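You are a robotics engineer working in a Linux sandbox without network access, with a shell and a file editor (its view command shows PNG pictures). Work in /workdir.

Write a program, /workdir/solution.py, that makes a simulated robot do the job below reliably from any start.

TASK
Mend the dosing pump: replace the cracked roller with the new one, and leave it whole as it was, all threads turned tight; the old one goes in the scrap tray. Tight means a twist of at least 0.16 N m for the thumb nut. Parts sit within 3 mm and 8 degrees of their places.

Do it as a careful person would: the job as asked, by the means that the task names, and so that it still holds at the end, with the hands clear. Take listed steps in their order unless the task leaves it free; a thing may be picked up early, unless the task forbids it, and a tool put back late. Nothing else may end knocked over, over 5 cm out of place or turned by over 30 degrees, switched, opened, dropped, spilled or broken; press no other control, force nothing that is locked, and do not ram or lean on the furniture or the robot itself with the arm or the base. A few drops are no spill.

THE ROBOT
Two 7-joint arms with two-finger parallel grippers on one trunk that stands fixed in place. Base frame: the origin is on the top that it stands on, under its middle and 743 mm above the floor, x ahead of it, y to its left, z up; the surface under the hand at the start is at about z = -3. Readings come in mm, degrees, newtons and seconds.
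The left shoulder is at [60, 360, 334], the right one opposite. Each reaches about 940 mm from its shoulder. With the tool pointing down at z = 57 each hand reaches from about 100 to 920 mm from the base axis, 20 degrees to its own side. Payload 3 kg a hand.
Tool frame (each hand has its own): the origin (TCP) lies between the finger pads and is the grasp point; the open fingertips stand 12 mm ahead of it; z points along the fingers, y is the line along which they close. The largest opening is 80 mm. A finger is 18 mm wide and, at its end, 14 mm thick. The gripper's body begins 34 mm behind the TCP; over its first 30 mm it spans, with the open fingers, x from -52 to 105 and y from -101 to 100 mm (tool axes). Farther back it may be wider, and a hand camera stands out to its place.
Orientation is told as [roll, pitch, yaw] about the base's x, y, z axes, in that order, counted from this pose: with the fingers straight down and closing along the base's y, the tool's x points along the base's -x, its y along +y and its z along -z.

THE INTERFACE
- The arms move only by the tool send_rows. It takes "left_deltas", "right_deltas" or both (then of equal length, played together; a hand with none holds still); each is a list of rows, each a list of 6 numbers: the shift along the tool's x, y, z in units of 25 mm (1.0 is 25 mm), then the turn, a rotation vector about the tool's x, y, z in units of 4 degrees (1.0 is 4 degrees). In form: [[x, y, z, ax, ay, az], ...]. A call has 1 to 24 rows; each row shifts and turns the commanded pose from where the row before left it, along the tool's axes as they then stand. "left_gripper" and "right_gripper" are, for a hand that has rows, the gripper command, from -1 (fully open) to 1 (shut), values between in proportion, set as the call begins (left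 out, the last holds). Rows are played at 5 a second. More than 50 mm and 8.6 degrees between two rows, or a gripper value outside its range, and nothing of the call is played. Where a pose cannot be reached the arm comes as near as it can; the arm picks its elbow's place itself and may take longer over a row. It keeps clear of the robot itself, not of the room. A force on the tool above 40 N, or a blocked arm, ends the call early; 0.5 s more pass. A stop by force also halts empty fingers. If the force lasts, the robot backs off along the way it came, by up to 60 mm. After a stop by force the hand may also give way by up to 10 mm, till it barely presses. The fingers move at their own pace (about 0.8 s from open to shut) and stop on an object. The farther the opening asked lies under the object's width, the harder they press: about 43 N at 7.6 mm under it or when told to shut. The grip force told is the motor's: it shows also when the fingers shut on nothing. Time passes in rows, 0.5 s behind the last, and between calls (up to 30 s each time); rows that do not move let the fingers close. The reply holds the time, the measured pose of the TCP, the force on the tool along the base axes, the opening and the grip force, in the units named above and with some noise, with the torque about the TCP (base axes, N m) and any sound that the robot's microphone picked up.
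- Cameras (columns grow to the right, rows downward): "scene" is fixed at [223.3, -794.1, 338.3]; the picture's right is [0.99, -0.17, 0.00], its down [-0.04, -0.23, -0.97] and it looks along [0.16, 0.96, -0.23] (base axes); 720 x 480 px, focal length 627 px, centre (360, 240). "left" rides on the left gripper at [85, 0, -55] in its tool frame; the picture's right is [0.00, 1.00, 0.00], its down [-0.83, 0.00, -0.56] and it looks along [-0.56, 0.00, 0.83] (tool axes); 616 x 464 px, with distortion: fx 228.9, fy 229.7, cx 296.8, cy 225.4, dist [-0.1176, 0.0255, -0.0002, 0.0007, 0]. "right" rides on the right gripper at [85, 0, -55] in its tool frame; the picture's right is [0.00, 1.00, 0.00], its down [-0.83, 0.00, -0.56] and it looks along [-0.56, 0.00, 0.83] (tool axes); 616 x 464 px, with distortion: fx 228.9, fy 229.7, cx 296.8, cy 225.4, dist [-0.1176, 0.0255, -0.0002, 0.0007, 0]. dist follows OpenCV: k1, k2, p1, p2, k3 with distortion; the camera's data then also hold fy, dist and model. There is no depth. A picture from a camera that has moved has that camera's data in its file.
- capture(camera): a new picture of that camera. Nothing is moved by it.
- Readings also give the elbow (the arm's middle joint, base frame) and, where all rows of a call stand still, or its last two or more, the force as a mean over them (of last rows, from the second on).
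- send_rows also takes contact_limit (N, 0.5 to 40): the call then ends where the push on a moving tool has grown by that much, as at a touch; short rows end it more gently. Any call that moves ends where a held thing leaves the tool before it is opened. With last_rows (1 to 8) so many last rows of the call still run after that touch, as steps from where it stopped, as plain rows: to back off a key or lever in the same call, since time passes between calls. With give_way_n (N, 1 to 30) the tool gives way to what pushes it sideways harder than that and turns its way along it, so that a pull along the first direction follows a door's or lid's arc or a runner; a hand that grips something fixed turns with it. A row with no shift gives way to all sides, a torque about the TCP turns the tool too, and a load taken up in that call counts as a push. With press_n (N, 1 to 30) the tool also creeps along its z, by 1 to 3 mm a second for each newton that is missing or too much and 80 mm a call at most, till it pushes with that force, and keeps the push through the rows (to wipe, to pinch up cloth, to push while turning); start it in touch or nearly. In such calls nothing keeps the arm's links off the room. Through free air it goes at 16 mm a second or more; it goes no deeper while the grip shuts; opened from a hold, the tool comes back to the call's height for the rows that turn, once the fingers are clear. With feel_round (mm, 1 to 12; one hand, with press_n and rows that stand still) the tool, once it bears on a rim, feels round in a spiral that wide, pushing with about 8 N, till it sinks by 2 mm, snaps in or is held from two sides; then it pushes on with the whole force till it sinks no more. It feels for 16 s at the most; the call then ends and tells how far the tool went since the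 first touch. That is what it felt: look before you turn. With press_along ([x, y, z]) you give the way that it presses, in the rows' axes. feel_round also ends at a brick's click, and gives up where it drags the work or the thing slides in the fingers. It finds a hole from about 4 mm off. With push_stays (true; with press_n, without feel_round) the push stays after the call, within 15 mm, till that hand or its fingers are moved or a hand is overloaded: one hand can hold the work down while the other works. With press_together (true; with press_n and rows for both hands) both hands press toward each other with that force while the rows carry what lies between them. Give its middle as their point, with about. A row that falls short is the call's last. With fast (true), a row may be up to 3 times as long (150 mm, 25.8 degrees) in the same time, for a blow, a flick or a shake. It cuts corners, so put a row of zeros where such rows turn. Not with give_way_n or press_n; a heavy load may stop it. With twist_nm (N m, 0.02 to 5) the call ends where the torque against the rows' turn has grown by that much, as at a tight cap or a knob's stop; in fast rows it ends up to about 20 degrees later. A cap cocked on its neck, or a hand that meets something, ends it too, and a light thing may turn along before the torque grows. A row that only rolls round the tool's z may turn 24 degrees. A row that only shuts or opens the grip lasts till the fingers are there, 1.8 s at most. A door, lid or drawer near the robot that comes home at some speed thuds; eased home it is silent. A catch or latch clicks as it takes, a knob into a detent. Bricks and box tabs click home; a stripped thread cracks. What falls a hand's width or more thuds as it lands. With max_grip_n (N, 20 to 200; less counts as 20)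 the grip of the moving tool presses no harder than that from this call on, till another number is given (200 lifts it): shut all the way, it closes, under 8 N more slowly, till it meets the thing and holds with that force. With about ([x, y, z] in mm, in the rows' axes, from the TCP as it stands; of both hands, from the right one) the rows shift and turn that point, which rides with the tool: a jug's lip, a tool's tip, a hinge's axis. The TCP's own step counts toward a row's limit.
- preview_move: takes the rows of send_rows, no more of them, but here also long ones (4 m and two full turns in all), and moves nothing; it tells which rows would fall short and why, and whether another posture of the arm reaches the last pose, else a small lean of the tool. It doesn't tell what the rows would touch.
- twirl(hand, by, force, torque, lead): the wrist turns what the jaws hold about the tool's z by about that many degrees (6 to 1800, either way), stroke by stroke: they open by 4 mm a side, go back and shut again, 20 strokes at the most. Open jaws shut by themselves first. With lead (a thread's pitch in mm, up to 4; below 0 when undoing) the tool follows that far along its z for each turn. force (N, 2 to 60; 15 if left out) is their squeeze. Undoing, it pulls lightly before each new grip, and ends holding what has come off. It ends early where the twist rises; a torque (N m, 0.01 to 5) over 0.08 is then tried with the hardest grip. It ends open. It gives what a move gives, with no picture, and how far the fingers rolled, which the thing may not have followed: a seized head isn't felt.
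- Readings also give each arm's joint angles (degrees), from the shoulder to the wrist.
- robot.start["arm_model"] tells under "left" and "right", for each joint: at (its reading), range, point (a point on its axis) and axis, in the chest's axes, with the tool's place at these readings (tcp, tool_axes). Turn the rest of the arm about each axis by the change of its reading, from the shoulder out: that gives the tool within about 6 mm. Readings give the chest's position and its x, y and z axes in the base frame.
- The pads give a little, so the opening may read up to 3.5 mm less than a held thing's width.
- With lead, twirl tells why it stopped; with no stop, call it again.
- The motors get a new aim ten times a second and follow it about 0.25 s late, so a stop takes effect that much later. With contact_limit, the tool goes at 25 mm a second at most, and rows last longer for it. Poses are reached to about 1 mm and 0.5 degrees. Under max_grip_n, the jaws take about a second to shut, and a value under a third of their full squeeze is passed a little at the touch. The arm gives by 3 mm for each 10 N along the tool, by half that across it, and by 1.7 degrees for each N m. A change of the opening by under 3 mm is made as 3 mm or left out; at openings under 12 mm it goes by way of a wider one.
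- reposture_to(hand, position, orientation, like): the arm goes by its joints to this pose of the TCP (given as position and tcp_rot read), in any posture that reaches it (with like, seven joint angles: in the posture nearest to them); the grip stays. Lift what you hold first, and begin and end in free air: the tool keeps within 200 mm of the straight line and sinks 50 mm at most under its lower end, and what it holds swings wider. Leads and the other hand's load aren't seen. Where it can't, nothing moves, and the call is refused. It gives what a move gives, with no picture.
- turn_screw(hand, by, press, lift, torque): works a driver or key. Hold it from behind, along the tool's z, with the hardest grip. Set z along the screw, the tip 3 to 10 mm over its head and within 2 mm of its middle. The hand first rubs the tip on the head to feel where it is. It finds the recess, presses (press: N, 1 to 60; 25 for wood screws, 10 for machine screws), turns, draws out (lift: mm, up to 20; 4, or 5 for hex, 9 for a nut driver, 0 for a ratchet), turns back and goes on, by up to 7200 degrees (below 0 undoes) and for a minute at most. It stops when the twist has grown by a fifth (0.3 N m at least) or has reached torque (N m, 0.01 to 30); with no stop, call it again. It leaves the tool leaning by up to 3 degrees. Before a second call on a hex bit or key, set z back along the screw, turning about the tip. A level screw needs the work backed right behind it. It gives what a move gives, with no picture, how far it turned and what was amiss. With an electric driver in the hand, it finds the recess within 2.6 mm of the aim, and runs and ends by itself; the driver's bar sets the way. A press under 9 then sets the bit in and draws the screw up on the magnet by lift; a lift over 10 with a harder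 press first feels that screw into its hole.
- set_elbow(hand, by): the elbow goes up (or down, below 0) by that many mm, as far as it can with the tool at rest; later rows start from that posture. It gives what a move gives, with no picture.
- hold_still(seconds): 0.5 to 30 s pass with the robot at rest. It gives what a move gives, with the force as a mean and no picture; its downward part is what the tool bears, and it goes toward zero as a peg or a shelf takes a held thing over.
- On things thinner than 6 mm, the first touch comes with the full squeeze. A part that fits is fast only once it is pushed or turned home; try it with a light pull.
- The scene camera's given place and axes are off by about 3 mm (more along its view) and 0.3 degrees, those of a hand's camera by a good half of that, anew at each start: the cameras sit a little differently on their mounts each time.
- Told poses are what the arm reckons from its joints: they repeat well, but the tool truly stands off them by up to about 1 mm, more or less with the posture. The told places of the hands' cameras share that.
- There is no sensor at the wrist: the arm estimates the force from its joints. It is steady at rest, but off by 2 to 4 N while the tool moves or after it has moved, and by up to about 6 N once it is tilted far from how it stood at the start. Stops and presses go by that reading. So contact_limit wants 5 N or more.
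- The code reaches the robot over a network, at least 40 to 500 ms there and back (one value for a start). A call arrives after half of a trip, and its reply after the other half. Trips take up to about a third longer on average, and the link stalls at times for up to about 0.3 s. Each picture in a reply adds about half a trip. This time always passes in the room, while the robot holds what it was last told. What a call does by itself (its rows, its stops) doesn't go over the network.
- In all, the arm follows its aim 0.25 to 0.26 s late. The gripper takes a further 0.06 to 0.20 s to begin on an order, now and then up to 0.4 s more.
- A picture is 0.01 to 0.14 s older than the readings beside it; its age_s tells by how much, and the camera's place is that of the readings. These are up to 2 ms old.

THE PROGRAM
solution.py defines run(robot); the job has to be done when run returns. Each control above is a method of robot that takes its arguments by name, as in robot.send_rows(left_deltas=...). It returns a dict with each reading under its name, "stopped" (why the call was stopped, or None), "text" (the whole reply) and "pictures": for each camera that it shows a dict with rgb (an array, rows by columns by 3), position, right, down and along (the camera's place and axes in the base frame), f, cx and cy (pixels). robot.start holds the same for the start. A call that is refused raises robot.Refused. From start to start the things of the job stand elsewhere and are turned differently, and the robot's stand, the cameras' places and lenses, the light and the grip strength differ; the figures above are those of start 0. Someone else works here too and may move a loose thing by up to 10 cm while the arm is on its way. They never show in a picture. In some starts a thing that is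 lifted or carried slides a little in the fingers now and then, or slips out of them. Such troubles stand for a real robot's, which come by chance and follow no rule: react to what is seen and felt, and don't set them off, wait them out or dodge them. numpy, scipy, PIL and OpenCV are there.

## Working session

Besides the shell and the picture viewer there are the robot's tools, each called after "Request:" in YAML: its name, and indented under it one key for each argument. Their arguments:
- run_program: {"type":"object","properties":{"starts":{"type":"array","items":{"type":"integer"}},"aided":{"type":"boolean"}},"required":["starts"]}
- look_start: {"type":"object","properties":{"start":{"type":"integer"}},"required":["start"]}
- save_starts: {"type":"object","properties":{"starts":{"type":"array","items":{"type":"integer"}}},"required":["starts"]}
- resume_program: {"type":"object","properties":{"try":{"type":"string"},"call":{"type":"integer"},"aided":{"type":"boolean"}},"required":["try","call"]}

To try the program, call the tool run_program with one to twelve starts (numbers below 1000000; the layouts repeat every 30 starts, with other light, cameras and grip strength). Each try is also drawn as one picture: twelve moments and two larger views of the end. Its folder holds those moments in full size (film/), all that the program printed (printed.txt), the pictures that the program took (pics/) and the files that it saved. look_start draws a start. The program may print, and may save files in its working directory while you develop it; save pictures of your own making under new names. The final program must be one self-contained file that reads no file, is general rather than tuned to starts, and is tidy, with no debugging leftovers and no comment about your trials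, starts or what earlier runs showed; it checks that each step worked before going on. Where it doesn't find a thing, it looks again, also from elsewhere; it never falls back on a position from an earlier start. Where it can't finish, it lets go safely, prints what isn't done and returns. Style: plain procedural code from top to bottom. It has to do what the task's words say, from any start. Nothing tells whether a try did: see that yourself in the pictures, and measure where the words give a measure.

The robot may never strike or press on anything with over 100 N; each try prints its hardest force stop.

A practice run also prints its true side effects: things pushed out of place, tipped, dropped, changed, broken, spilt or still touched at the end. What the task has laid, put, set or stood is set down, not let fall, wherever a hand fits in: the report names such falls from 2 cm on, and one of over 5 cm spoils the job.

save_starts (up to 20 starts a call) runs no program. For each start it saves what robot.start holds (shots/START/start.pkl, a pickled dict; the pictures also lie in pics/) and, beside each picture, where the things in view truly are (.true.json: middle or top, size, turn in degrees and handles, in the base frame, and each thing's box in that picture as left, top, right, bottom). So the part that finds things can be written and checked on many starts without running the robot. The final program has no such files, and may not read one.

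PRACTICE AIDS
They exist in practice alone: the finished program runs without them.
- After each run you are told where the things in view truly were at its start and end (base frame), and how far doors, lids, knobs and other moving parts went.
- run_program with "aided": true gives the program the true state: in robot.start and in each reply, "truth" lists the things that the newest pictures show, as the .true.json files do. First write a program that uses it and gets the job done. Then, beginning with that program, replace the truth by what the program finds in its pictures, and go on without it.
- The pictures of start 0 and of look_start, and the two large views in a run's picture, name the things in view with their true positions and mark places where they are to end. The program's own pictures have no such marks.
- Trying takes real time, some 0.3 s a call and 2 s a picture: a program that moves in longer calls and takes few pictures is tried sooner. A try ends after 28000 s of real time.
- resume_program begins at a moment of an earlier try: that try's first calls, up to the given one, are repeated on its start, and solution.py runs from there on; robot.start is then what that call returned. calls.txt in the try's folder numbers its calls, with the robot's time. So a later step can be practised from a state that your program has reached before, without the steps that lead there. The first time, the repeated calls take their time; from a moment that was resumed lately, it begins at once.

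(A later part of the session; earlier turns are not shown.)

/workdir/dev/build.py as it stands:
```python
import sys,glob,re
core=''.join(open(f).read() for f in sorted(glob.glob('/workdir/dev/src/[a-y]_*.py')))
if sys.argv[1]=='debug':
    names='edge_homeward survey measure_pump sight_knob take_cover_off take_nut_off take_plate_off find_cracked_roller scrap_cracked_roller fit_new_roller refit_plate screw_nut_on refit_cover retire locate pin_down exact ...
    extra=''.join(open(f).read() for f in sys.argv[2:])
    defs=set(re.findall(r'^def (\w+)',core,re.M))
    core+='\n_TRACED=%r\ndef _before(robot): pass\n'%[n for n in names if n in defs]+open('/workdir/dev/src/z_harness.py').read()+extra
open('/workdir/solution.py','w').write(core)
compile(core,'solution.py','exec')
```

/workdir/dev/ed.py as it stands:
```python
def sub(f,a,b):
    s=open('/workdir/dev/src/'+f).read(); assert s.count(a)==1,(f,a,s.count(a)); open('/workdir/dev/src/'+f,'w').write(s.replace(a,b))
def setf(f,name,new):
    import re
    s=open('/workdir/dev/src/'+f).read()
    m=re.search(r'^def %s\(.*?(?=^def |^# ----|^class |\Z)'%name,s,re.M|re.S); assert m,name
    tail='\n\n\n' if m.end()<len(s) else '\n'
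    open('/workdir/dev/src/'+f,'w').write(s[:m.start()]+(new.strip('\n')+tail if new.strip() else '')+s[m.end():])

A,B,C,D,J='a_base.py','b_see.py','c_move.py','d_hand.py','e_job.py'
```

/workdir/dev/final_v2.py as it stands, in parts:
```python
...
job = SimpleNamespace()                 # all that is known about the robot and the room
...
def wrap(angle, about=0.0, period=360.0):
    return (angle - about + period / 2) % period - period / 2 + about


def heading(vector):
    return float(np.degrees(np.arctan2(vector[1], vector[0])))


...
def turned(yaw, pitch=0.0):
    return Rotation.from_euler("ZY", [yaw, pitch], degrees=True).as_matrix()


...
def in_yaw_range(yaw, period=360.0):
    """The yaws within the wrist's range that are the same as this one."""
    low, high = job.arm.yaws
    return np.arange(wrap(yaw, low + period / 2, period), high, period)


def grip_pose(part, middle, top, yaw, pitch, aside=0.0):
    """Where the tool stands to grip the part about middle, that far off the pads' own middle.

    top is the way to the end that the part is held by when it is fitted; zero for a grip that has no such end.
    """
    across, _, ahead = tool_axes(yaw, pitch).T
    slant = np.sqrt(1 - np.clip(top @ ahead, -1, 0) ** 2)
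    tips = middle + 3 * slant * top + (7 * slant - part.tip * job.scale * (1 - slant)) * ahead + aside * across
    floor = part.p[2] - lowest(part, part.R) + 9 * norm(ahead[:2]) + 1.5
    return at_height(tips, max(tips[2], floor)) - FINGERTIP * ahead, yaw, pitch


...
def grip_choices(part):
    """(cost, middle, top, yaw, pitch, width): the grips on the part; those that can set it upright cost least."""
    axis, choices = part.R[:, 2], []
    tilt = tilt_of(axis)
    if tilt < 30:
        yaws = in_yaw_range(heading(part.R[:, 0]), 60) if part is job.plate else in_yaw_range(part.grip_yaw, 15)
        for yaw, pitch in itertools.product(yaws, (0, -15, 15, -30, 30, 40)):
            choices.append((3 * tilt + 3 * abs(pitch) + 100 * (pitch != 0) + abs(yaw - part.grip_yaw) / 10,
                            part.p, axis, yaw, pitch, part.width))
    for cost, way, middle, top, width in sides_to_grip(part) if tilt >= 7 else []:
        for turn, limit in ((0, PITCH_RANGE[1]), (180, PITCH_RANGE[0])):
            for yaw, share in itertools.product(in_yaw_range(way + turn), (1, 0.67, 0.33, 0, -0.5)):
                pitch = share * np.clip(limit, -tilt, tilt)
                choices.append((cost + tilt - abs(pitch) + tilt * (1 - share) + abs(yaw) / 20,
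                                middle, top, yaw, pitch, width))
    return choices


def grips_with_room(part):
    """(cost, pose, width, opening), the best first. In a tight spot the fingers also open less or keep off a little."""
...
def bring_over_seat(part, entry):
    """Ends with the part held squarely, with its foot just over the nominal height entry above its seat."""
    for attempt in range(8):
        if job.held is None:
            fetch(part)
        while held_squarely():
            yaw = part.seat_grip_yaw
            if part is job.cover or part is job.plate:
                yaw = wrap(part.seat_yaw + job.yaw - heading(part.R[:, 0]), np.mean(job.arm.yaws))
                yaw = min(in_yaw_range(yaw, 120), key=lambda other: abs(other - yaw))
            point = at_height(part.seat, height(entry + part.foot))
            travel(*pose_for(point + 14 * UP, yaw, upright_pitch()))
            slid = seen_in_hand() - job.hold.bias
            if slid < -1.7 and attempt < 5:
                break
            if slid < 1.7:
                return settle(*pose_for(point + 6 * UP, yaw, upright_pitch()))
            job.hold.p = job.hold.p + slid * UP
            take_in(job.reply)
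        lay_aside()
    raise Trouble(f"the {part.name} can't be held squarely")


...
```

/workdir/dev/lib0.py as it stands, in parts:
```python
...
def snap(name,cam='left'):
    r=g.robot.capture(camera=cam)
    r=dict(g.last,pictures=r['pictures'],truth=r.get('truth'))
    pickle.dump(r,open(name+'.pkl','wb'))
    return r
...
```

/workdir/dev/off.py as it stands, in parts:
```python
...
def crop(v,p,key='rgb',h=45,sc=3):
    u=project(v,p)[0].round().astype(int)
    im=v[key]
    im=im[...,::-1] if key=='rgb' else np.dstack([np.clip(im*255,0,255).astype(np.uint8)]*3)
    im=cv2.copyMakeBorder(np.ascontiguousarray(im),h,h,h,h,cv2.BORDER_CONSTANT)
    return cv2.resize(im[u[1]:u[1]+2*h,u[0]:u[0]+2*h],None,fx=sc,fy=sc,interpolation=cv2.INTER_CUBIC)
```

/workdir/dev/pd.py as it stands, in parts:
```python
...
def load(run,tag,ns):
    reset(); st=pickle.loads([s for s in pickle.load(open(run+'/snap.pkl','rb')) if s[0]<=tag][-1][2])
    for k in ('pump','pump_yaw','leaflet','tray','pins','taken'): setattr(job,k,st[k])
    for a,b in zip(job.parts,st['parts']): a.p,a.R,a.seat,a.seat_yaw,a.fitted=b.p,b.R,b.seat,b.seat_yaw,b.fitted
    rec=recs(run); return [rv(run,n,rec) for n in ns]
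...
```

```bash
cd /workdir/runs; sed -n 95,440p 052_start234/calls.txt | awk '{printf "%s:%s:%s ", $1,int($2),substr($4,1,1)}'; ls 052_start234/pics | wc -l
```

```text
95:288:t 96:288:c 97:290:s 98:291:s 99:291:p 100:297:s 101:298:s 102:299:s 103:302:s 104:303:s 105:304:s 106:306:s 107:310:s 108:310:c 109:312:s 110:312:c 111:313:s 112:313:c 113:314:s 114:317:s 115:318:s 116:318:s 117:319:s 118:320:s 119:321:s 120:324:s 121:325:s 122:325:s 123:326:s 124:327:s 125:329:s 126:330:s 127:331:p 128:332:s 129:334:s 130:336:s 131:338:s 132:339:s 133:340:s 134:342:s 135:343:s 136:344:c 137:345:s 138:345:c 139:346:s 140:346:c 141:348:s 142:349:s 143:350:s 144:351:s 145:351:s 146:352:s 147:353:s 148:356:s 149:357:s 150:358:s 151:358:s 152:359:s 153:360:s 154:362:s 155:364:s 156:365:s 157:368:s 158:369:s 159:369:c 160:369:p 161:371:s 162:372:s 163:374:s 164:375:s 165:377:s 166:378:s 167:379:s 168:379:c 169:381:s 170:381:c 171:382:s 172:382:c 173:384:s 174:385:s 175:385:c 176:386:s 177:391:s 178:391:c 179:393:s 180:394:s 181:394:c 182:395:s 183:396:s 184:396:c 185:398:s 186:399:p 187:404:s 188:406:s 189:407:s 190:407:s 191:408:s 192:409:s 193:410:s 194:410:c 195:413:s 196:414:s 197:415:s 198:415:s 199:416:s 200:418:s 201:419:s 202:421:s 203:423:s 204:424:s 205:425:s 206:425:c 207:426:s 208:427:s 209:428:s 210:429:s 211:429:s 212:430:s 213:432:s 214:434:s 215:435:s 216:435:s 217:438:s 218:439:s 219:441:s 220:443:s 221:444:s 222:446:s 223:448:s 224:449:s 225:450:s 226:450:c 227:452:s 228:452:c 229:453:s 230:453:c 231:455:s 232:456:s 233:456:c 234:457:s 235:459:s 236:459:c 237:460:s 238:461:s 239:461:c 240:466:s 241:466:p 242:468:s 243:469:s 244:469:s 245:470:s 246:471:s 247:472:s 248:472:c 249:475:s 250:476:s 251:477:s 252:477:c 253:479:s 254:481:s 255:483:s 256:483:s 257:485:s 258:487:s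 259:488:r 260:489:s 261:491:s 262:493:s 263:493:c 264:494:s 265:496:s 266:496:c 267:497:s 268:498:s 269:498:c 270:504:s 271:505:s 272:505:c 273:507:s 274:507:c 275:508:s 276:508:c 277:511:s 278:512:s 279:512:c 280:513:s 281:515:s 282:516:s 283:516:c 284:517:s 285:518:s 286:518:c 287:524:s 288:524:p 289:526:s 290:527:s 291:528:s 292:529:s 293:529:s 294:530:s 295:530:c 296:533:s 297:534:s 298:535:s 299:535:c 300:537:s 301:539:s 302:541:s 303:544:s 304:544:c 305:545:s 306:546:s 307:546:s 308:547:s 309:548:s 310:549:s 311:550:s 312:550:s 313:554:s 314:557:s 315:559:s 316:560:s 317:562:s 318:562:c 319:564:s 320:564:c 321:565:s 322:565:c 323:567:s 324:568:s 325:569:c 326:570:s 327:570:c 328:571:s 329:571:c 330:574:s 331:576:s 332:576:c 333:577:s 334:578:c 335:579:s 336:579:c 337:582:s 338:584:s 339:584:c 340:585:s 341:586:s 342:587:s 343:587:c 344:588:s 345:589:s 346:589:c 347:592:s 348:593:p 349:595:s 350:596:s 351:597:s 352:598:s 353:599:s 354:600:s 355:600:c 356:603:s 357:604:s 358:604:s 359:605:s 360:606:s 361:607:s 362:609:s 363:611:s 364:612:s 365:614:s 366:615:c 367:615:s 368:616:s 369:617:s 370:618:s 371:620:s 372:684:t 373:685:c 374:686:s 375:687:s 376:688:s 377:689:s 378:752:t 379:753:c 380:754:s 381:790:t 382:790:c 383:791:s 384:791:s 385:792:s 386:793:s 387:794:s 388:795:s 389:796:s 390:797:h 391:798:s 392:799:s 393:803:s 394:804:c 395:805:s 396:805:c 397:807:s 398:807:c 399:809:s 400:810:s 401:810:c 402:811:s 403:811:c 404:812:s 405:813:c 406:816:s 407:816:p 408:818:s 409:819:s 410:819:s 411:820:s 412:821:s 413:822:s 414:822:c 415:825:s 416:826:s 417:827:s 418:828:s 419:828:c 420:830:s 421:832:s 422:833:s 423:836:s 424:837:s 425:837:c 426:838:s 427:839:s 428:841:s 429:842:s 430:843:s 431:845:s 432:846:s 433:846:c 434:848:s 435:848:c 436:849:s 437:849:c 438:852:s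 439:853:s 168
```

Request:
resume_program:
  try: "052_start234"
  call: 259

```text
start 234: the program ran to its end; ended at 488 s after 0 calls; force stops 0; side effects: none; picture: runs/056_start234/film.png
truly, at the start (base frame, mm): new roller middle [430.0, 99.0, 10.0], turned -147.0 degrees; pump roller middle [336.0, 66.0, 61.0], turned -88.0 degrees; pump roller middle [335.0, 97.0, 61.0], turned -88.0 degrees; rotor plate middle [322.0, 81.0, 79.0], turned -88.0 degrees; thumb nut middle [327.0, 82.0, 92.0], turned -88.0 degrees; pump cover middle [327.0, 82.0, 85.0], turned -88.0 degrees; cracked roller middle [309.0, 81.0, 61.0], turned -88.0 degrees; scrap top [336.0, -198.0, 3.0], turned -91.0 degrees; leaflet middle [599.0, -22.0, 138.0], turned -80.0 degrees
truly, at the end (base frame, mm): new roller middle [309.0, 81.0, 61.0], turned -131.0 degrees; pump roller middle [336.0, 66.0, 61.0], turned -88.0 degrees; pump roller middle [335.0, 97.0, 61.0], turned -88.0 degrees; rotor plate middle [199.0, 98.0, 7.0], turned -55.0 degrees; thumb nut middle [382.0, 198.0, 7.0], turned -165.0 degrees; pump cover middle [193.0, -67.0, 37.0], turned -88.0 degrees; cracked roller middle [336.0, -197.0, 14.0], turned -90.0 degrees; scrap top [336.0, -198.0, 3.0], turned -91.0 degrees; leaflet middle [599.0, -22.0, 138.0], turned -80.0 degrees; scrap tray middle [336.0, -198.0, 13.0], turned -91.0 degrees
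['clock: 488.4', 'left_position: [499.8, 449.6, 559.6]', 'left_tcp_rot: [0.2, 0.2, 0.2]', 'left_contact_force: [0.3, 0.7, 0.3]', 'left_width: 80.0', 'left_gripper_force: 0.1', 'left_joint angles: [-0.7, -17.8, -8.5, 103.9, -2.8, 93.9, -8.8]']
```

Request:
resume_program:
  try: "052_start234"
  call: 298

```text
start 234: the program ran to its end; ended at 536 s after 0 calls; force stops 0; side effects: dp spider is still touched; picture: runs/057_start234/film.png
truly, at the start (base frame, mm): new roller middle [430.0, 99.0, 10.0], turned -147.0 degrees; pump roller middle [336.0, 66.0, 61.0], turned -88.0 degrees; pump roller middle [335.0, 97.0, 61.0], turned -88.0 degrees; rotor plate middle [322.0, 81.0, 79.0], turned -88.0 degrees; thumb nut middle [327.0, 82.0, 92.0], turned -88.0 degrees; pump cover middle [327.0, 82.0, 85.0], turned -88.0 degrees; cracked roller middle [309.0, 81.0, 61.0], turned -88.0 degrees; scrap top [336.0, -198.0, 3.0], turned -91.0 degrees; leaflet middle [599.0, -22.0, 138.0], turned -80.0 degrees
truly, at the end (base frame, mm): new roller middle [309.0, 81.0, 61.0], turned -131.0 degrees; pump roller middle [336.0, 66.0, 61.0], turned -88.0 degrees; pump roller middle [335.0, 97.0, 61.0], turned -88.0 degrees; rotor plate middle [199.0, 98.0, 7.0], turned -55.0 degrees; thumb nut middle [382.0, 198.0, 7.0], turned -165.0 degrees; pump cover middle [193.0, -67.0, 37.0], turned -88.0 degrees; cracked roller middle [336.0, -197.0, 14.0], turned -90.0 degrees; scrap top [336.0, -198.0, 3.0], turned -91.0 degrees; scrap tray middle [336.0, -198.0, 13.0], turned -91.0 degrees; leaflet middle [599.0, -22.0, 138.0], turned -80.0 degrees
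['clock: 535.8', 'left_position: [499.8, 449.5, 559.5]', 'left_tcp_rot: [0.2, 0.2, 0.2]', 'left_contact_force: [0.7, -0.5, -0.1]', 'left_mean force: [0.68, -0.54, -0.18]', 'left_width: 80.0', 'left_gripper_force: 0.1', 'left_joint angles: [-0.7, -17.8, -8.5, 103.9, -2.8, 93.9, -8.8]']
```

Request:
resume_program:
  try: "052_start234"
  call: 371

```text
start 234: the program ran to its end; ended at 620 s after 0 calls; force stops 0; side effects: dp nut is still touched; picture: runs/058_start234/film.png
truly, at the start (base frame, mm): new roller middle [430.0, 99.0, 10.0], turned -147.0 degrees; pump roller middle [336.0, 66.0, 61.0], turned -88.0 degrees; pump roller middle [335.0, 97.0, 61.0], turned -88.0 degrees; rotor plate middle [322.0, 81.0, 79.0], turned -88.0 degrees; thumb nut middle [327.0, 82.0, 92.0], turned -88.0 degrees; pump cover middle [327.0, 82.0, 85.0], turned -88.0 degrees; cracked roller middle [309.0, 81.0, 61.0], turned -88.0 degrees; scrap top [336.0, -198.0, 3.0], turned -91.0 degrees; leaflet middle [599.0, -22.0, 138.0], turned -80.0 degrees
truly, at the end (base frame, mm): new roller middle [309.0, 81.0, 61.0], turned -131.0 degrees; pump roller middle [336.0, 66.0, 61.0], turned -88.0 degrees; pump roller middle [335.0, 98.0, 61.0], turned -88.0 degrees; rotor plate middle [329.0, 78.0, 79.0], turned 32.0 degrees; thumb nut middle [327.0, 82.0, 99.0], turned 150.0 degrees; pump cover middle [193.0, -67.0, 37.0], turned -88.0 degrees; cracked roller middle [336.0, -197.0, 14.0], turned -90.0 degrees; scrap top [336.0, -198.0, 3.0], turned -91.0 degrees; leaflet middle [599.0, -22.0, 138.0], turned -80.0 degrees; scrap tray middle [336.0, -198.0, 13.0], turned -91.0 degrees
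['clock: 620.1', 'left_position: [499.8, 449.4, 559.3]', 'left_tcp_rot: [0.2, 0.2, 0.2]', 'left_contact_force: [0.3, 0.5, 0.4]', 'left_width: 80.0', 'left_gripper_force: 0.1', 'left_joint angles: [-0.8, -17.8, -8.5, 104.0, -2.8, 93.8, -8.8]', "stopped in row 6 (right hand): the force on the tool changed by as much as was asked; the commanded pose now lies on the row's line, as far along as the tool got"]
```

```bash
cat > /workdir/solution.py <<'EOF'
def run(robot):
    print([l for l in robot.start["text"].split("\n") if not l.startswith(("left", "chest", "right_e", "right_ft", "right joints"))])
EOF
cd /workdir/runs/052_start234; python - <<'EOF'
import json,glob,numpy as np
caps=[l.split()[0] for l in open('calls.txt') if 'capture' in l]
fs=[f for f in sorted(glob.glob('pics/*.json')) if 'true' not in f]
fs=fs[-len(caps):]
for c,f in zip(caps,fs):
    if 240<int(c)<320:
        d=json.load(open(f)); r=d['right']; print(c,f,np.round(d['position']),'yaw',round(np.degrees(np.arctan2(r[1],r[0]))-90))
EOF
```

```text
248 pics/279_right.json [139. 116. 109.] yaw 2
252 pics/283_right.json [139. 116.  76.] yaw 2
263 pics/295_right.json [223. 184. 140.] yaw 0
266 pics/298_right.json [223.  54. 175.] yaw 0
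269 pics/301_right.json [223. 119. 163.] yaw 0
272 pics/304_right.json [224. 183. 311.] yaw 0
274 pics/306_right.json [224.  53. 311.] yaw 0
276 pics/308_right.json [223. 118. 311.] yaw 0
279 pics/311_right.json [203. 165. 133.] yaw 0
283 pics/315_right.json [203.  35. 144.] yaw 0
286 pics/318_right.json [203. 100. 162.] yaw 0
295 pics/328_right.json [126. 138. 109.] yaw -26
299 pics/332_right.json [127. 137.  75.] yaw -26
304 pics/337_right.json [287.   7. 181.] yaw 62
318 pics/352_right.json [326. 146. 211.] yaw 0
```

Request:
resume_program:
  try: "052_start234"
  call: 429

```text
start 234: the program ran to its end; ended at 843 s after 0 calls; force stops 1, the hardest at 40 N; side effects: dp cover is still touched; picture: runs/059_start234/film.png
truly, at the start (base frame, mm): new roller middle [430.0, 99.0, 10.0], turned -147.0 degrees; pump roller middle [336.0, 66.0, 61.0], turned -88.0 degrees; pump roller middle [335.0, 97.0, 61.0], turned -88.0 degrees; rotor plate middle [322.0, 81.0, 79.0], turned -88.0 degrees; thumb nut middle [327.0, 82.0, 92.0], turned -88.0 degrees; pump cover middle [327.0, 82.0, 85.0], turned -88.0 degrees; cracked roller middle [309.0, 81.0, 61.0], turned -88.0 degrees; scrap top [336.0, -198.0, 3.0], turned -91.0 degrees; leaflet middle [599.0, -22.0, 138.0], turned -80.0 degrees
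truly, at the end (base frame, mm): new roller middle [309.0, 81.0, 61.0], turned -131.0 degrees; pump roller middle [336.0, 66.0, 61.0], turned -88.0 degrees; pump roller middle [335.0, 98.0, 61.0], turned -88.0 degrees; rotor plate middle [329.0, 78.0, 79.0], turned 32.0 degrees; thumb nut middle [327.0, 82.0, 92.0], turned 138.0 degrees; pump cover middle [327.0, 82.0, 85.0], turned -88.0 degrees; cracked roller middle [336.0, -197.0, 14.0], turned -90.0 degrees; scrap top [336.0, -198.0, 3.0], turned -91.0 degrees; leaflet middle [599.0, -22.0, 138.0], turned -80.0 degrees; scrap tray middle [336.0, -198.0, 13.0], turned -91.0 degrees
['clock: 842.9', 'right_position: [326.5, 81.8, 118.2]', 'right_tcp_rot: [-0.2, 0.1, -0.1]', 'right_contact_force: [-1.1, -1.3, 0.7]', 'right_mean force: [-4.75, -7.95, 20.85]', 'right_width: 27.0', 'right_gripper_force: 43.0', 'right_joint angles: [56.0, 15.6, 2.7, 134.2, -1.5, 30.4, 60.1]', 'heard: snap', 'stops so far: 1, the hardest at 40 N', 'stopped in row 4 (right hand): the force on the tool passed its limit at 40 N (the readings are from after the stop); the commanded pose is now the measured one']
```

```bash
cd /workdir/runs/052_start238; python - <<'EOF'
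import json,glob,numpy as np
L=[l.split() for l in open('calls.txt')]
caps=[l[0] for l in L if l[3]=='capture']
fs=[f for f in sorted(glob.glob('pics/*.json')) if 'true' not in f]
fs=dict(zip(caps,fs[-len(caps):]))
out=''
for l in L[225:400]:
    if l[3]=='capture':
        d=json.load(open(fs[l[0]])); r=d['right']; out+='\n[%s %s %s y%d] '%(l[0],fs[l[0]][5:-5],np.round(d['position']).astype(int),round(np.degrees(np.arctan2(r[1],r[0]))-90))
    else: out+='%s:%d%s '%(l[0],float(l[1]),'' if l[3]=='send_rows' else l[3][:4])
print(out)
EOF
```

```text
226:501 227:503 228:505 229:506 
[230 259_left [160 -35 174] y-6] 231:507 232:508 233:509 234:511 235:513 236:514 237:515 238:517 239:519 240:520 241:521 242:522 243:523 244:524 245:526 246:527 247:529 248:530 249:531 250:531 251:532 252:534 253:536 254:537 255:538 256:539 257:540 258:541 259:543 260:544 261:546 262:547 263:548 264:548 265:549 266:553 267:553 268:555 269:558 270:559 271:561 272:563 273:564 274:566 
[275 306_left [245  20 194] y0] 276:568 
[277 308_left [ 244 -109  194] y0] 278:569 
[279 310_left [245 -44 194] y0] 280:575 281:576 282:577 
[283 314_left [ 369 -334  137] y-170] 284:579 
[285 316_left [ 346 -206  137] y-170] 286:581 
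[287 318_left [ 358 -271  137] y-170] 288:586 289:587prev 290:592 291:593 292:594 293:595 
[294 326_left [ 272 -262  106] y-7] 295:599 296:599 297:601 
[298 330_left [ 272 -261   72] y-7] 299:603 300:605 301:607 302:610 
[303 335_left [228  32 184] y-67] 304:611 305:612 306:613 307:615 308:616 309:617 310:618 311:622 312:623 313:624 314:626 315:627 316:628 317:630 318:631 319:632 320:634 321:635 322:636 323:638 324:639 325:642 326:645 327:645prev 328:648 329:649 330:652 331:654 332:655 333:658 334:660 335:662repo 336:664 337:666 
[338 372_left [364 176 155] y-8] 339:668 340:670 
[341 375_left [346  47 281] y-8] 342:671 343:672 
[344 378_left [355 111 233] y-8] 345:678 346:679prev 347:681 348:683 349:684 350:685 351:686 352:686 
[353 387_left [332 192 107] y-75] 354:690 355:691 356:692 
[357 391_left [332 192  74] y-75] 358:694 359:697 360:698 361:701 
[362 397_left [230  32 185] y-67] 363:702 364:703 365:704 366:708 367:711 368:712 369:713 370:716 
[371 406_left [263  18 213] y0] 372:718 
[373 408_left [ 262 -112  212] y0] 374:719 
[375 410_left [263 -47 212] y0] 376:721 377:722 
[378 413_left [ 319 -128  176] y0] 379:724 380:725 
[381 416_left [ 320 -258  146] y0] 382:727 383:728 
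[384 419_left [ 319 -192  165] y0] 385:731 386:732prev 387:734 388:735 389:736 390:737 391:738 392:739 
[393 429_left [ 245 -152  102] y-30] 394:742 395:743 396:744 397:745 398:746 399:748 
[400 436_left [ 246 -152   68] y-30] 
```

```bash
cat > /workdir/solution.py <<'EOF'
def run(robot):
    print([l for l in robot.start["text"].split("\n") if not l.startswith(("right", "chest", "left_e", "left_ft", "left joints"))])
    print([t for t in robot.start.get("truth", []) if "plate" in t["name"]])
EOF
cd /workdir/runs/052_start238; python - <<'EOF'
from PIL import Image
ims=[Image.open(f'pics/{n}_left.png').crop((200,180,400,380)).resize((400,400)) for n in ('326','330','335')]
m=Image.new('RGB',(1200,400))
for i,im in enumerate(ims): m.paste(im,(400*i,0))
m.save('/tmp/m238.png')
EOF
```

```text
(no output)
```

Request:
resume_program:
  try: "052_start238"
  call: 311
  aided: true

```text
start 238: the program ran to its end; ended at 623 s after 0 calls; force stops 0; side effects: dp spider is still touched; picture: runs/060_start238/film.png
truly, at the start (base frame, mm): new roller middle [297.0, 103.0, 9.0], turned 63.0 degrees; pump roller middle [270.0, -63.0, 63.0], turned -97.0 degrees; rotor plate middle [257.0, -45.0, 82.0], turned -97.0 degrees; thumb nut middle [262.0, -46.0, 95.0], turned -97.0 degrees; pump cover middle [262.0, -46.0, 88.0], turned -97.0 degrees; cracked roller middle [243.0, -44.0, 63.0], turned -97.0 degrees; scrap top [228.0, -324.0, 2.0], turned -100.0 degrees; leaflet middle [492.0, -176.0, 132.0], turned -83.0 degrees; scrap tray middle [228.0, -324.0, 12.0], turned -100.0 degrees
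truly, at the end (base frame, mm): new roller middle [243.0, -44.0, 63.0], turned 87.0 degrees; pump roller middle [270.0, -63.0, 63.0], turned -97.0 degrees; pump roller middle [274.0, -31.0, 63.0], turned -97.0 degrees; rotor plate middle [258.0, -45.0, 87.0], turned -104.0 degrees; thumb nut middle [318.0, -193.0, 5.0], turned -161.0 degrees; pump cover middle [409.0, 233.0, 38.0], turned -127.0 degrees; cracked roller middle [225.0, -321.0, 13.0], turned -119.0 degrees; scrap top [229.0, -324.0, 2.0], turned -100.0 degrees; leaflet middle [492.0, -176.0, 132.0], turned -83.0 degrees; scrap tray middle [229.0, -324.0, 12.0], turned -100.0 degrees
['clock: 622.4', 'left_position: [262.3, -45.9, 98.0]', 'left_tcp_rot: [0.3, -0.5, -66.9]', 'left_contact_force: [-0.7, 1.9, 3.5]', 'left_width: 20.7', 'left_gripper_force: 39.5', 'left_joint angles: [53.2, 11.3, 9.5, 146.6, -5.6, 21.9, 0.8]', "stopped in row 15 (left hand): the force on the tool changed by as much as was asked; the commanded pose now lies on the row's line, as far along as the tool got"]
[{'name': 'rotor plate', 'centre': [258.0, -45.0, 87.0], 'size': [48.0, 43.0, 16.0], 'yaw': -104.0, 'tilt': 1, 'foot_top_z': [78.0, 95.0]}]
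```

Request:
resume_program:
  try: "052_start238"
  call: 325
  aided: true

```text
start 238: the program ran to its end; ended at 643 s after 0 calls; force stops 0; side effects: dp spider is still touched; picture: runs/061_start238/film.png
truly, at the start (base frame, mm): new roller middle [297.0, 103.0, 9.0], turned 63.0 degrees; pump roller middle [270.0, -63.0, 63.0], turned -97.0 degrees; rotor plate middle [257.0, -45.0, 82.0], turned -97.0 degrees; thumb nut middle [262.0, -46.0, 95.0], turned -97.0 degrees; pump cover middle [262.0, -46.0, 88.0], turned -97.0 degrees; cracked roller middle [243.0, -44.0, 63.0], turned -97.0 degrees; scrap top [228.0, -324.0, 2.0], turned -100.0 degrees; leaflet middle [492.0, -176.0, 132.0], turned -83.0 degrees; scrap tray middle [228.0, -324.0, 12.0], turned -100.0 degrees
truly, at the end (base frame, mm): new roller middle [243.0, -44.0, 63.0], turned 87.0 degrees; pump roller middle [270.0, -63.0, 63.0], turned -97.0 degrees; pump roller middle [274.0, -31.0, 63.0], turned -97.0 degrees; rotor plate middle [258.0, -45.0, 87.0], turned -109.0 degrees; thumb nut middle [318.0, -193.0, 5.0], turned -161.0 degrees; pump cover middle [409.0, 233.0, 38.0], turned -127.0 degrees; cracked roller middle [225.0, -321.0, 13.0], turned -119.0 degrees; scrap top [229.0, -324.0, 2.0], turned -100.0 degrees; leaflet middle [492.0, -176.0, 132.0], turned -83.0 degrees; scrap tray middle [229.0, -324.0, 12.0], turned -100.0 degrees
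['clock: 642.5', 'left_position: [262.1, -45.9, 97.7]', 'left_tcp_rot: [0.2, -0.7, -72.7]', 'left_contact_force: [-2.2, 5.1, 15.0]', 'left_mean force: [-2.03, 4.99, 14.02]', 'left_width: 20.7', 'left_gripper_force: 39.0', 'left_joint angles: [51.1, 11.3, 11.5, 146.7, -6.2, 21.6, -4.7]']
[{'name': 'rotor plate', 'centre': [258.0, -45.0, 87.0], 'size': [48.0, 43.0, 16.0], 'yaw': -109.0, 'tilt': 0, 'foot_top_z': [79.0, 94.0]}]
```

View /tmp/m238.png

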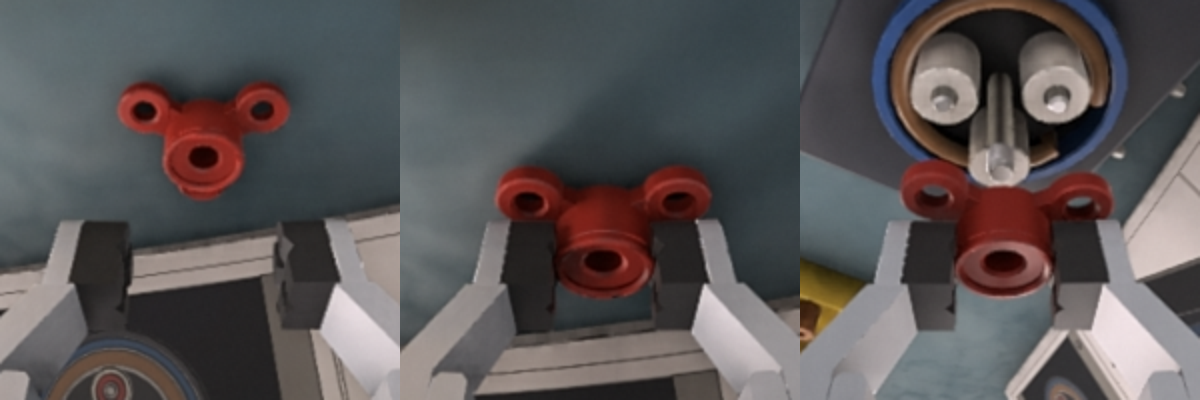

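```bash
cd /workdir/dev && cat > /tmp/p201.py <<'EOF'
exec(open('ed.py').read())
sub(D,'''def grip_pose(part, middle''','''def yaw_on_seat(part, yaw):
    """The yaw of the tool that fits a part which is gripped at that yaw. Cover and plate go back as they sat."""
    if part is job.cover or part is job.plate:
        return wrap(part.seat_yaw + yaw - heading(part.R[:, 0]), np.mean(job.arm.yaws))
    return part.seat_grip_yaw


def grip_pose(part, middle''')
sub(D,'''            choices.append((3 * tilt + 3 * abs(pitch) + 100 * (pitch != 0) + abs(yaw - part.grip_yaw) / 10,
                            part.p, axis, yaw, pitch, part.width))''','''            turning = abs(yaw - part.grip_yaw) / 10 + 20 * (in_yaw_range(yaw_on_seat(part, yaw)).size == 0)
            choices.append((3 * tilt + 3 * abs(pitch) + 100 * (pitch != 0) + turning,
                            part.p, axis, yaw, pitch, part.width))''')
sub(D,'''            yaw = part.seat_grip_yaw
            if part is job.cover or part is job.plate:
                yaw = wrap(part.seat_yaw + job.yaw - heading(part.R[:, 0]), np.mean(job.arm.yaws))
                yaw = min(in_yaw_range(yaw, 120), key=lambda other: abs(other - yaw))
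''','''            wanted = yaw_on_seat(part, job.yaw)
            yaw = min(in_yaw_range(wanted, 120), key=lambda other: abs(other - wanted))
''')
EOF
python /tmp/p201.py && python build.py final && cat > /tmp/u.py <<'EOF'
import pickle,sys,importlib.util,numpy as np
def load(f):
    sp=importlib.util.spec_from_file_location('m',f); m=importlib.util.module_from_spec(sp); sp.loader.exec_module(m); return m
for f in ('/workdir/dev/final_v2.py','/workdir/solution.py'):
    m=load(f); bad=n=0
    for run in ('048_start224','048_start220','048_start221','048_start222'):
        s=[s for s in pickle.load(open(f'/workdir/runs/{run}/snap.pkl','rb')) if s[1]=='refit_plate'][0]
        m.job.__dict__.update(pickle.loads(s[2])); job=m.job; pl=job.plate
        assert all(job.arm.yaws[0]<p.seat_grip_yaw<job.arm.yaws[1] for p in job.parts)
        for turn in range(0,360,15):
            pl.R=m.turned(pl.seat_yaw+turn)
            pose=m.grips_with_room(pl)[0][1]
            y=m.wrap(pl.seat_yaw+pose[1]-m.heading(pl.R[:,0]),np.mean(job.arm.yaws))
            n+=1; bad+= not job.arm.yaws[0]<=y<job.arm.yaws[1] or pose[2]!=0
    print(f,bad,'of',n,'would go back turned')
EOF
python /tmp/u.py; grep -n "seat_grip_yaw\|note_seat(" src/*.py
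```

```text
/workdir/dev/final_v2.py 32 of 96 would go back turned
/workdir/solution.py 16 of 96 would go back turned
src/a_base.py:135:                           fitted=False, seat=None, seat_yaw=0.0, seat_grip_yaw=0.0)
src/d_hand.py:17:    return part.seat_grip_yaw
src/d_hand.py:33:    return grip_pose(part, part.p, UP, part.seat_grip_yaw, 0)
src/e_job.py:45:    note_seat(cover, job.pump, 0, 0)
src/e_job.py:76:def note_seat(part, place, yaw, grip_yaw):
src/e_job.py:79:    part.seat_grip_yaw = part.grip_yaw = grip_yaw
src/e_job.py:165:        note_seat(nut, job.pump, 0, 0)
src/e_job.py:176:        note_seat(plate, p, yaw, wrap(yaw, -45 * job.arm.side, 120))
src/e_job.py:192:    note_seat(job.old, pin, 0, yaw)
src/e_job.py:193:    job.new.seat, job.new.seat_grip_yaw = job.old.seat, yaw
```

```bash
cd /workdir/dev && cat > /tmp/u.py <<'EOF'
import pickle,sys,importlib.util,numpy as np
def load(f):
    sp=importlib.util.spec_from_file_location('m',f); m=importlib.util.module_from_spec(sp); sp.loader.exec_module(m); return m
m=load('/workdir/solution.py')
for run in ('048_start224','048_start220','048_start221','048_start222'):
    s=[s for s in pickle.load(open(f'/workdir/runs/{run}/snap.pkl','rb')) if s[1]=='refit_plate'][0]
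    m.job.__dict__.update(pickle.loads(s[2])); job=m.job; pl=job.plate
    print(run,job.arm.name,pl.p.round(),round(pl.grip_yaw),round(m.wrap(m.heading(pl.R[:,0])-pl.seat_yaw)))
    for turn in range(-180,180,15):
        pl.R=m.turned(pl.seat_yaw+turn)
        gs=m.grips_with_room(pl); pose=gs[0][1]
        y=m.yaw_on_seat(pl,pose[1])
        if not job.arm.yaws[0]<=y<job.arm.yaws[1] or pose[2]!=0: print('  ',turn,round(y),[(round(g[0]),round(g[1][1]),g[1][2]) for g in gs[:6]])
EOF
python /tmp/u.py
```

```text
048_start224 left [225. -74.   4.] -6 60
   -90 -246 [(23, 24, 0), (28, -96, 0), (37, -156, 0), (56, -156, 0), (60, -96, 0), (60, -96, 0)]
   -75 -246 [(24, 39, 0), (35, -141, 0), (38, -21, 0), (55, -141, 0), (61, -21, 0), (73, -21, 0)]
   -30 54 [(23, 24, 0), (28, -96, 0), (37, -156, 0), (56, -156, 0), (60, -96, 0), (60, -96, 0)]
048_start220 left [258. -47.  -1.] 4 60
   -135 -236 [(23, -11, 0), (25, -131, 0), (54, -11, 0), (57, -131, 0), (57, -131, 0), (62, -11, 0)]
   -120 -236 [(20, 4, 0), (59, -116, 0), (97, -116, 0), (101, -116, 0), (122, -116, 0), (139, -116, 0)]
   -105 -236 [(22, 19, 0), (42, -41, 0), (68, -41, 0), (84, -41, 0), (105, -41, 0), (110, -41, 0)]
   -90 64 [(34, -26, 0), (34, 34, 0), (66, 34, 0), (66, -26, 0), (66, -26, 0), (66, 34, 0)]
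   -75 64 [(23, -11, 0), (25, -131, 0), (54, -11, 0), (57, -131, 0), (57, -131, 0), (62, -11, 0)]
   -60 64 [(20, 4, 0), (59, -116, 0), (97, -116, 0), (101, -116, 0), (122, -116, 0), (139, -116, 0)]
   -45 64 [(22, 19, 0), (22, -41, 0), (48, -41, 0), (64, -41, 0), (85, -41, 0), (90, -41, 0)]
048_start221 right [343. 229.   5.] 88 30
   150 -62 [(20, 88, 0), (22, 148, 0), (26, 28, 0), (28, -32, 0), (54, 148, 0), (55, 148, 0)]
   165 -62 [(22, 103, 0), (22, 163, 0), (24, 43, 0), (25, -17, 0), (55, 163, 0), (55, 163, 0)]
048_start222 right [333. 248.   3.] 34 -30
   -135 244 [(28, 109, 0), (60, 109, 0), (132, -11, 0), (155, -11, 0), (172, 109, 15), (174, -11, 0)]
   90 -56 [(20, 34, 0), (67, -26, 0), (105, -26, 0), (108, -26, 0), (109, -26, 0), (124, -26, 0)]
   150 244 [(20, 34, 0), (47, -26, 0), (85, -26, 0), (88, -26, 0), (89, -26, 0), (104, -26, 0)]
   165 -56 [(28, 109, 0), (60, 109, 0), (132, -11, 0), (155, -11, 0), (172, 109, 15), (174, -11, 0)]
```

```bash
cd /workdir/dev && sed -i 's|/ 10 + 20 \* (in_yaw_range|/ 10 + 45 * (in_yaw_range|' src/d_hand.py && python build.py final && python /tmp/u.py | cut -c1-110 && cp -r src src_bak9 && cp ../solution.py final_v3.py && awk 'length>120{print FNR": "length}' ../solution.py; diff final_v2.py final_v3.py
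```

```text
048_start224 left [225. -74.   4.] -6 60
048_start220 left [258. -47.  -1.] 4 60
   -120 -236 [(45, 4, 0), (59, -116, 0), (97, -116, 0), (101, -116, 0), (122, -116, 0), (139, -116, 0)]
   -105 -236 [(46, 19, 0), (67, -41, 0), (93, -41, 0), (109, -41, 0), (130, -41, 0), (135, -41, 0)]
   -90 64 [(59, -26, 0), (59, 34, 0), (91, 34, 0), (91, -26, 0), (91, -26, 0), (91, 34, 0)]
   -60 64 [(45, 4, 0), (59, -116, 0), (97, -116, 0), (101, -116, 0), (122, -116, 0), (139, -116, 0)]
048_start221 right [343. 229.   5.] 88 30
048_start222 right [333. 248.   3.] 34 -30
   -135 244 [(53, 109, 0), (84, 109, 0), (132, -11, 0), (155, -11, 0), (174, -11, 0), (179, -11, 0)]
   90 -56 [(45, 34, 0), (92, -26, 0), (130, -26, 0), (133, -26, 0), (134, -26, 0), (149, -26, 0)]
   150 244 [(45, 34, 0), (47, -26, 0), (85, -26, 0), (88, -26, 0), (89, -26, 0), (104, -26, 0)]
   165 -56 [(53, 109, 0), (84, 109, 0), (132, -11, 0), (155, -11, 0), (174, -11, 0), (179, -11, 0)]
981a982,988
> def yaw_on_seat(part, yaw):
>     """The yaw of the tool that fits a part which is gripped at that yaw. Cover and plate go back as they sat."""
>     if part is job.cover or part is job.plate:
>         return wrap(part.seat_yaw + yaw - heading(part.R[:, 0]), np.mean(job.arm.yaws))
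>     return part.seat_grip_yaw
> 
> 
1028c1035,1036
<             choices.append((3 * tilt + 3 * abs(pitch) + 100 * (pitch != 0) + abs(yaw - part.grip_yaw) / 10,
---
>             turning = abs(yaw - part.grip_yaw) / 10 + 45 * (in_yaw_range(yaw_on_seat(part, yaw)).size == 0)
>             choices.append((3 * tilt + 3 * abs(pitch) + 100 * (pitch != 0) + turning,
1268,1271c1276,1277
<             yaw = part.seat_grip_yaw
<             if part is job.cover or part is job.plate:
<                 yaw = wrap(part.seat_yaw + job.yaw - heading(part.R[:, 0]), np.mean(job.arm.yaws))
<                 yaw = min(in_yaw_range(yaw, 120), key=lambda other: abs(other - yaw))
---
>             wanted = yaw_on_seat(part, job.yaw)
>             yaw = min(in_yaw_range(wanted, 120), key=lambda other: abs(other - wanted))
```

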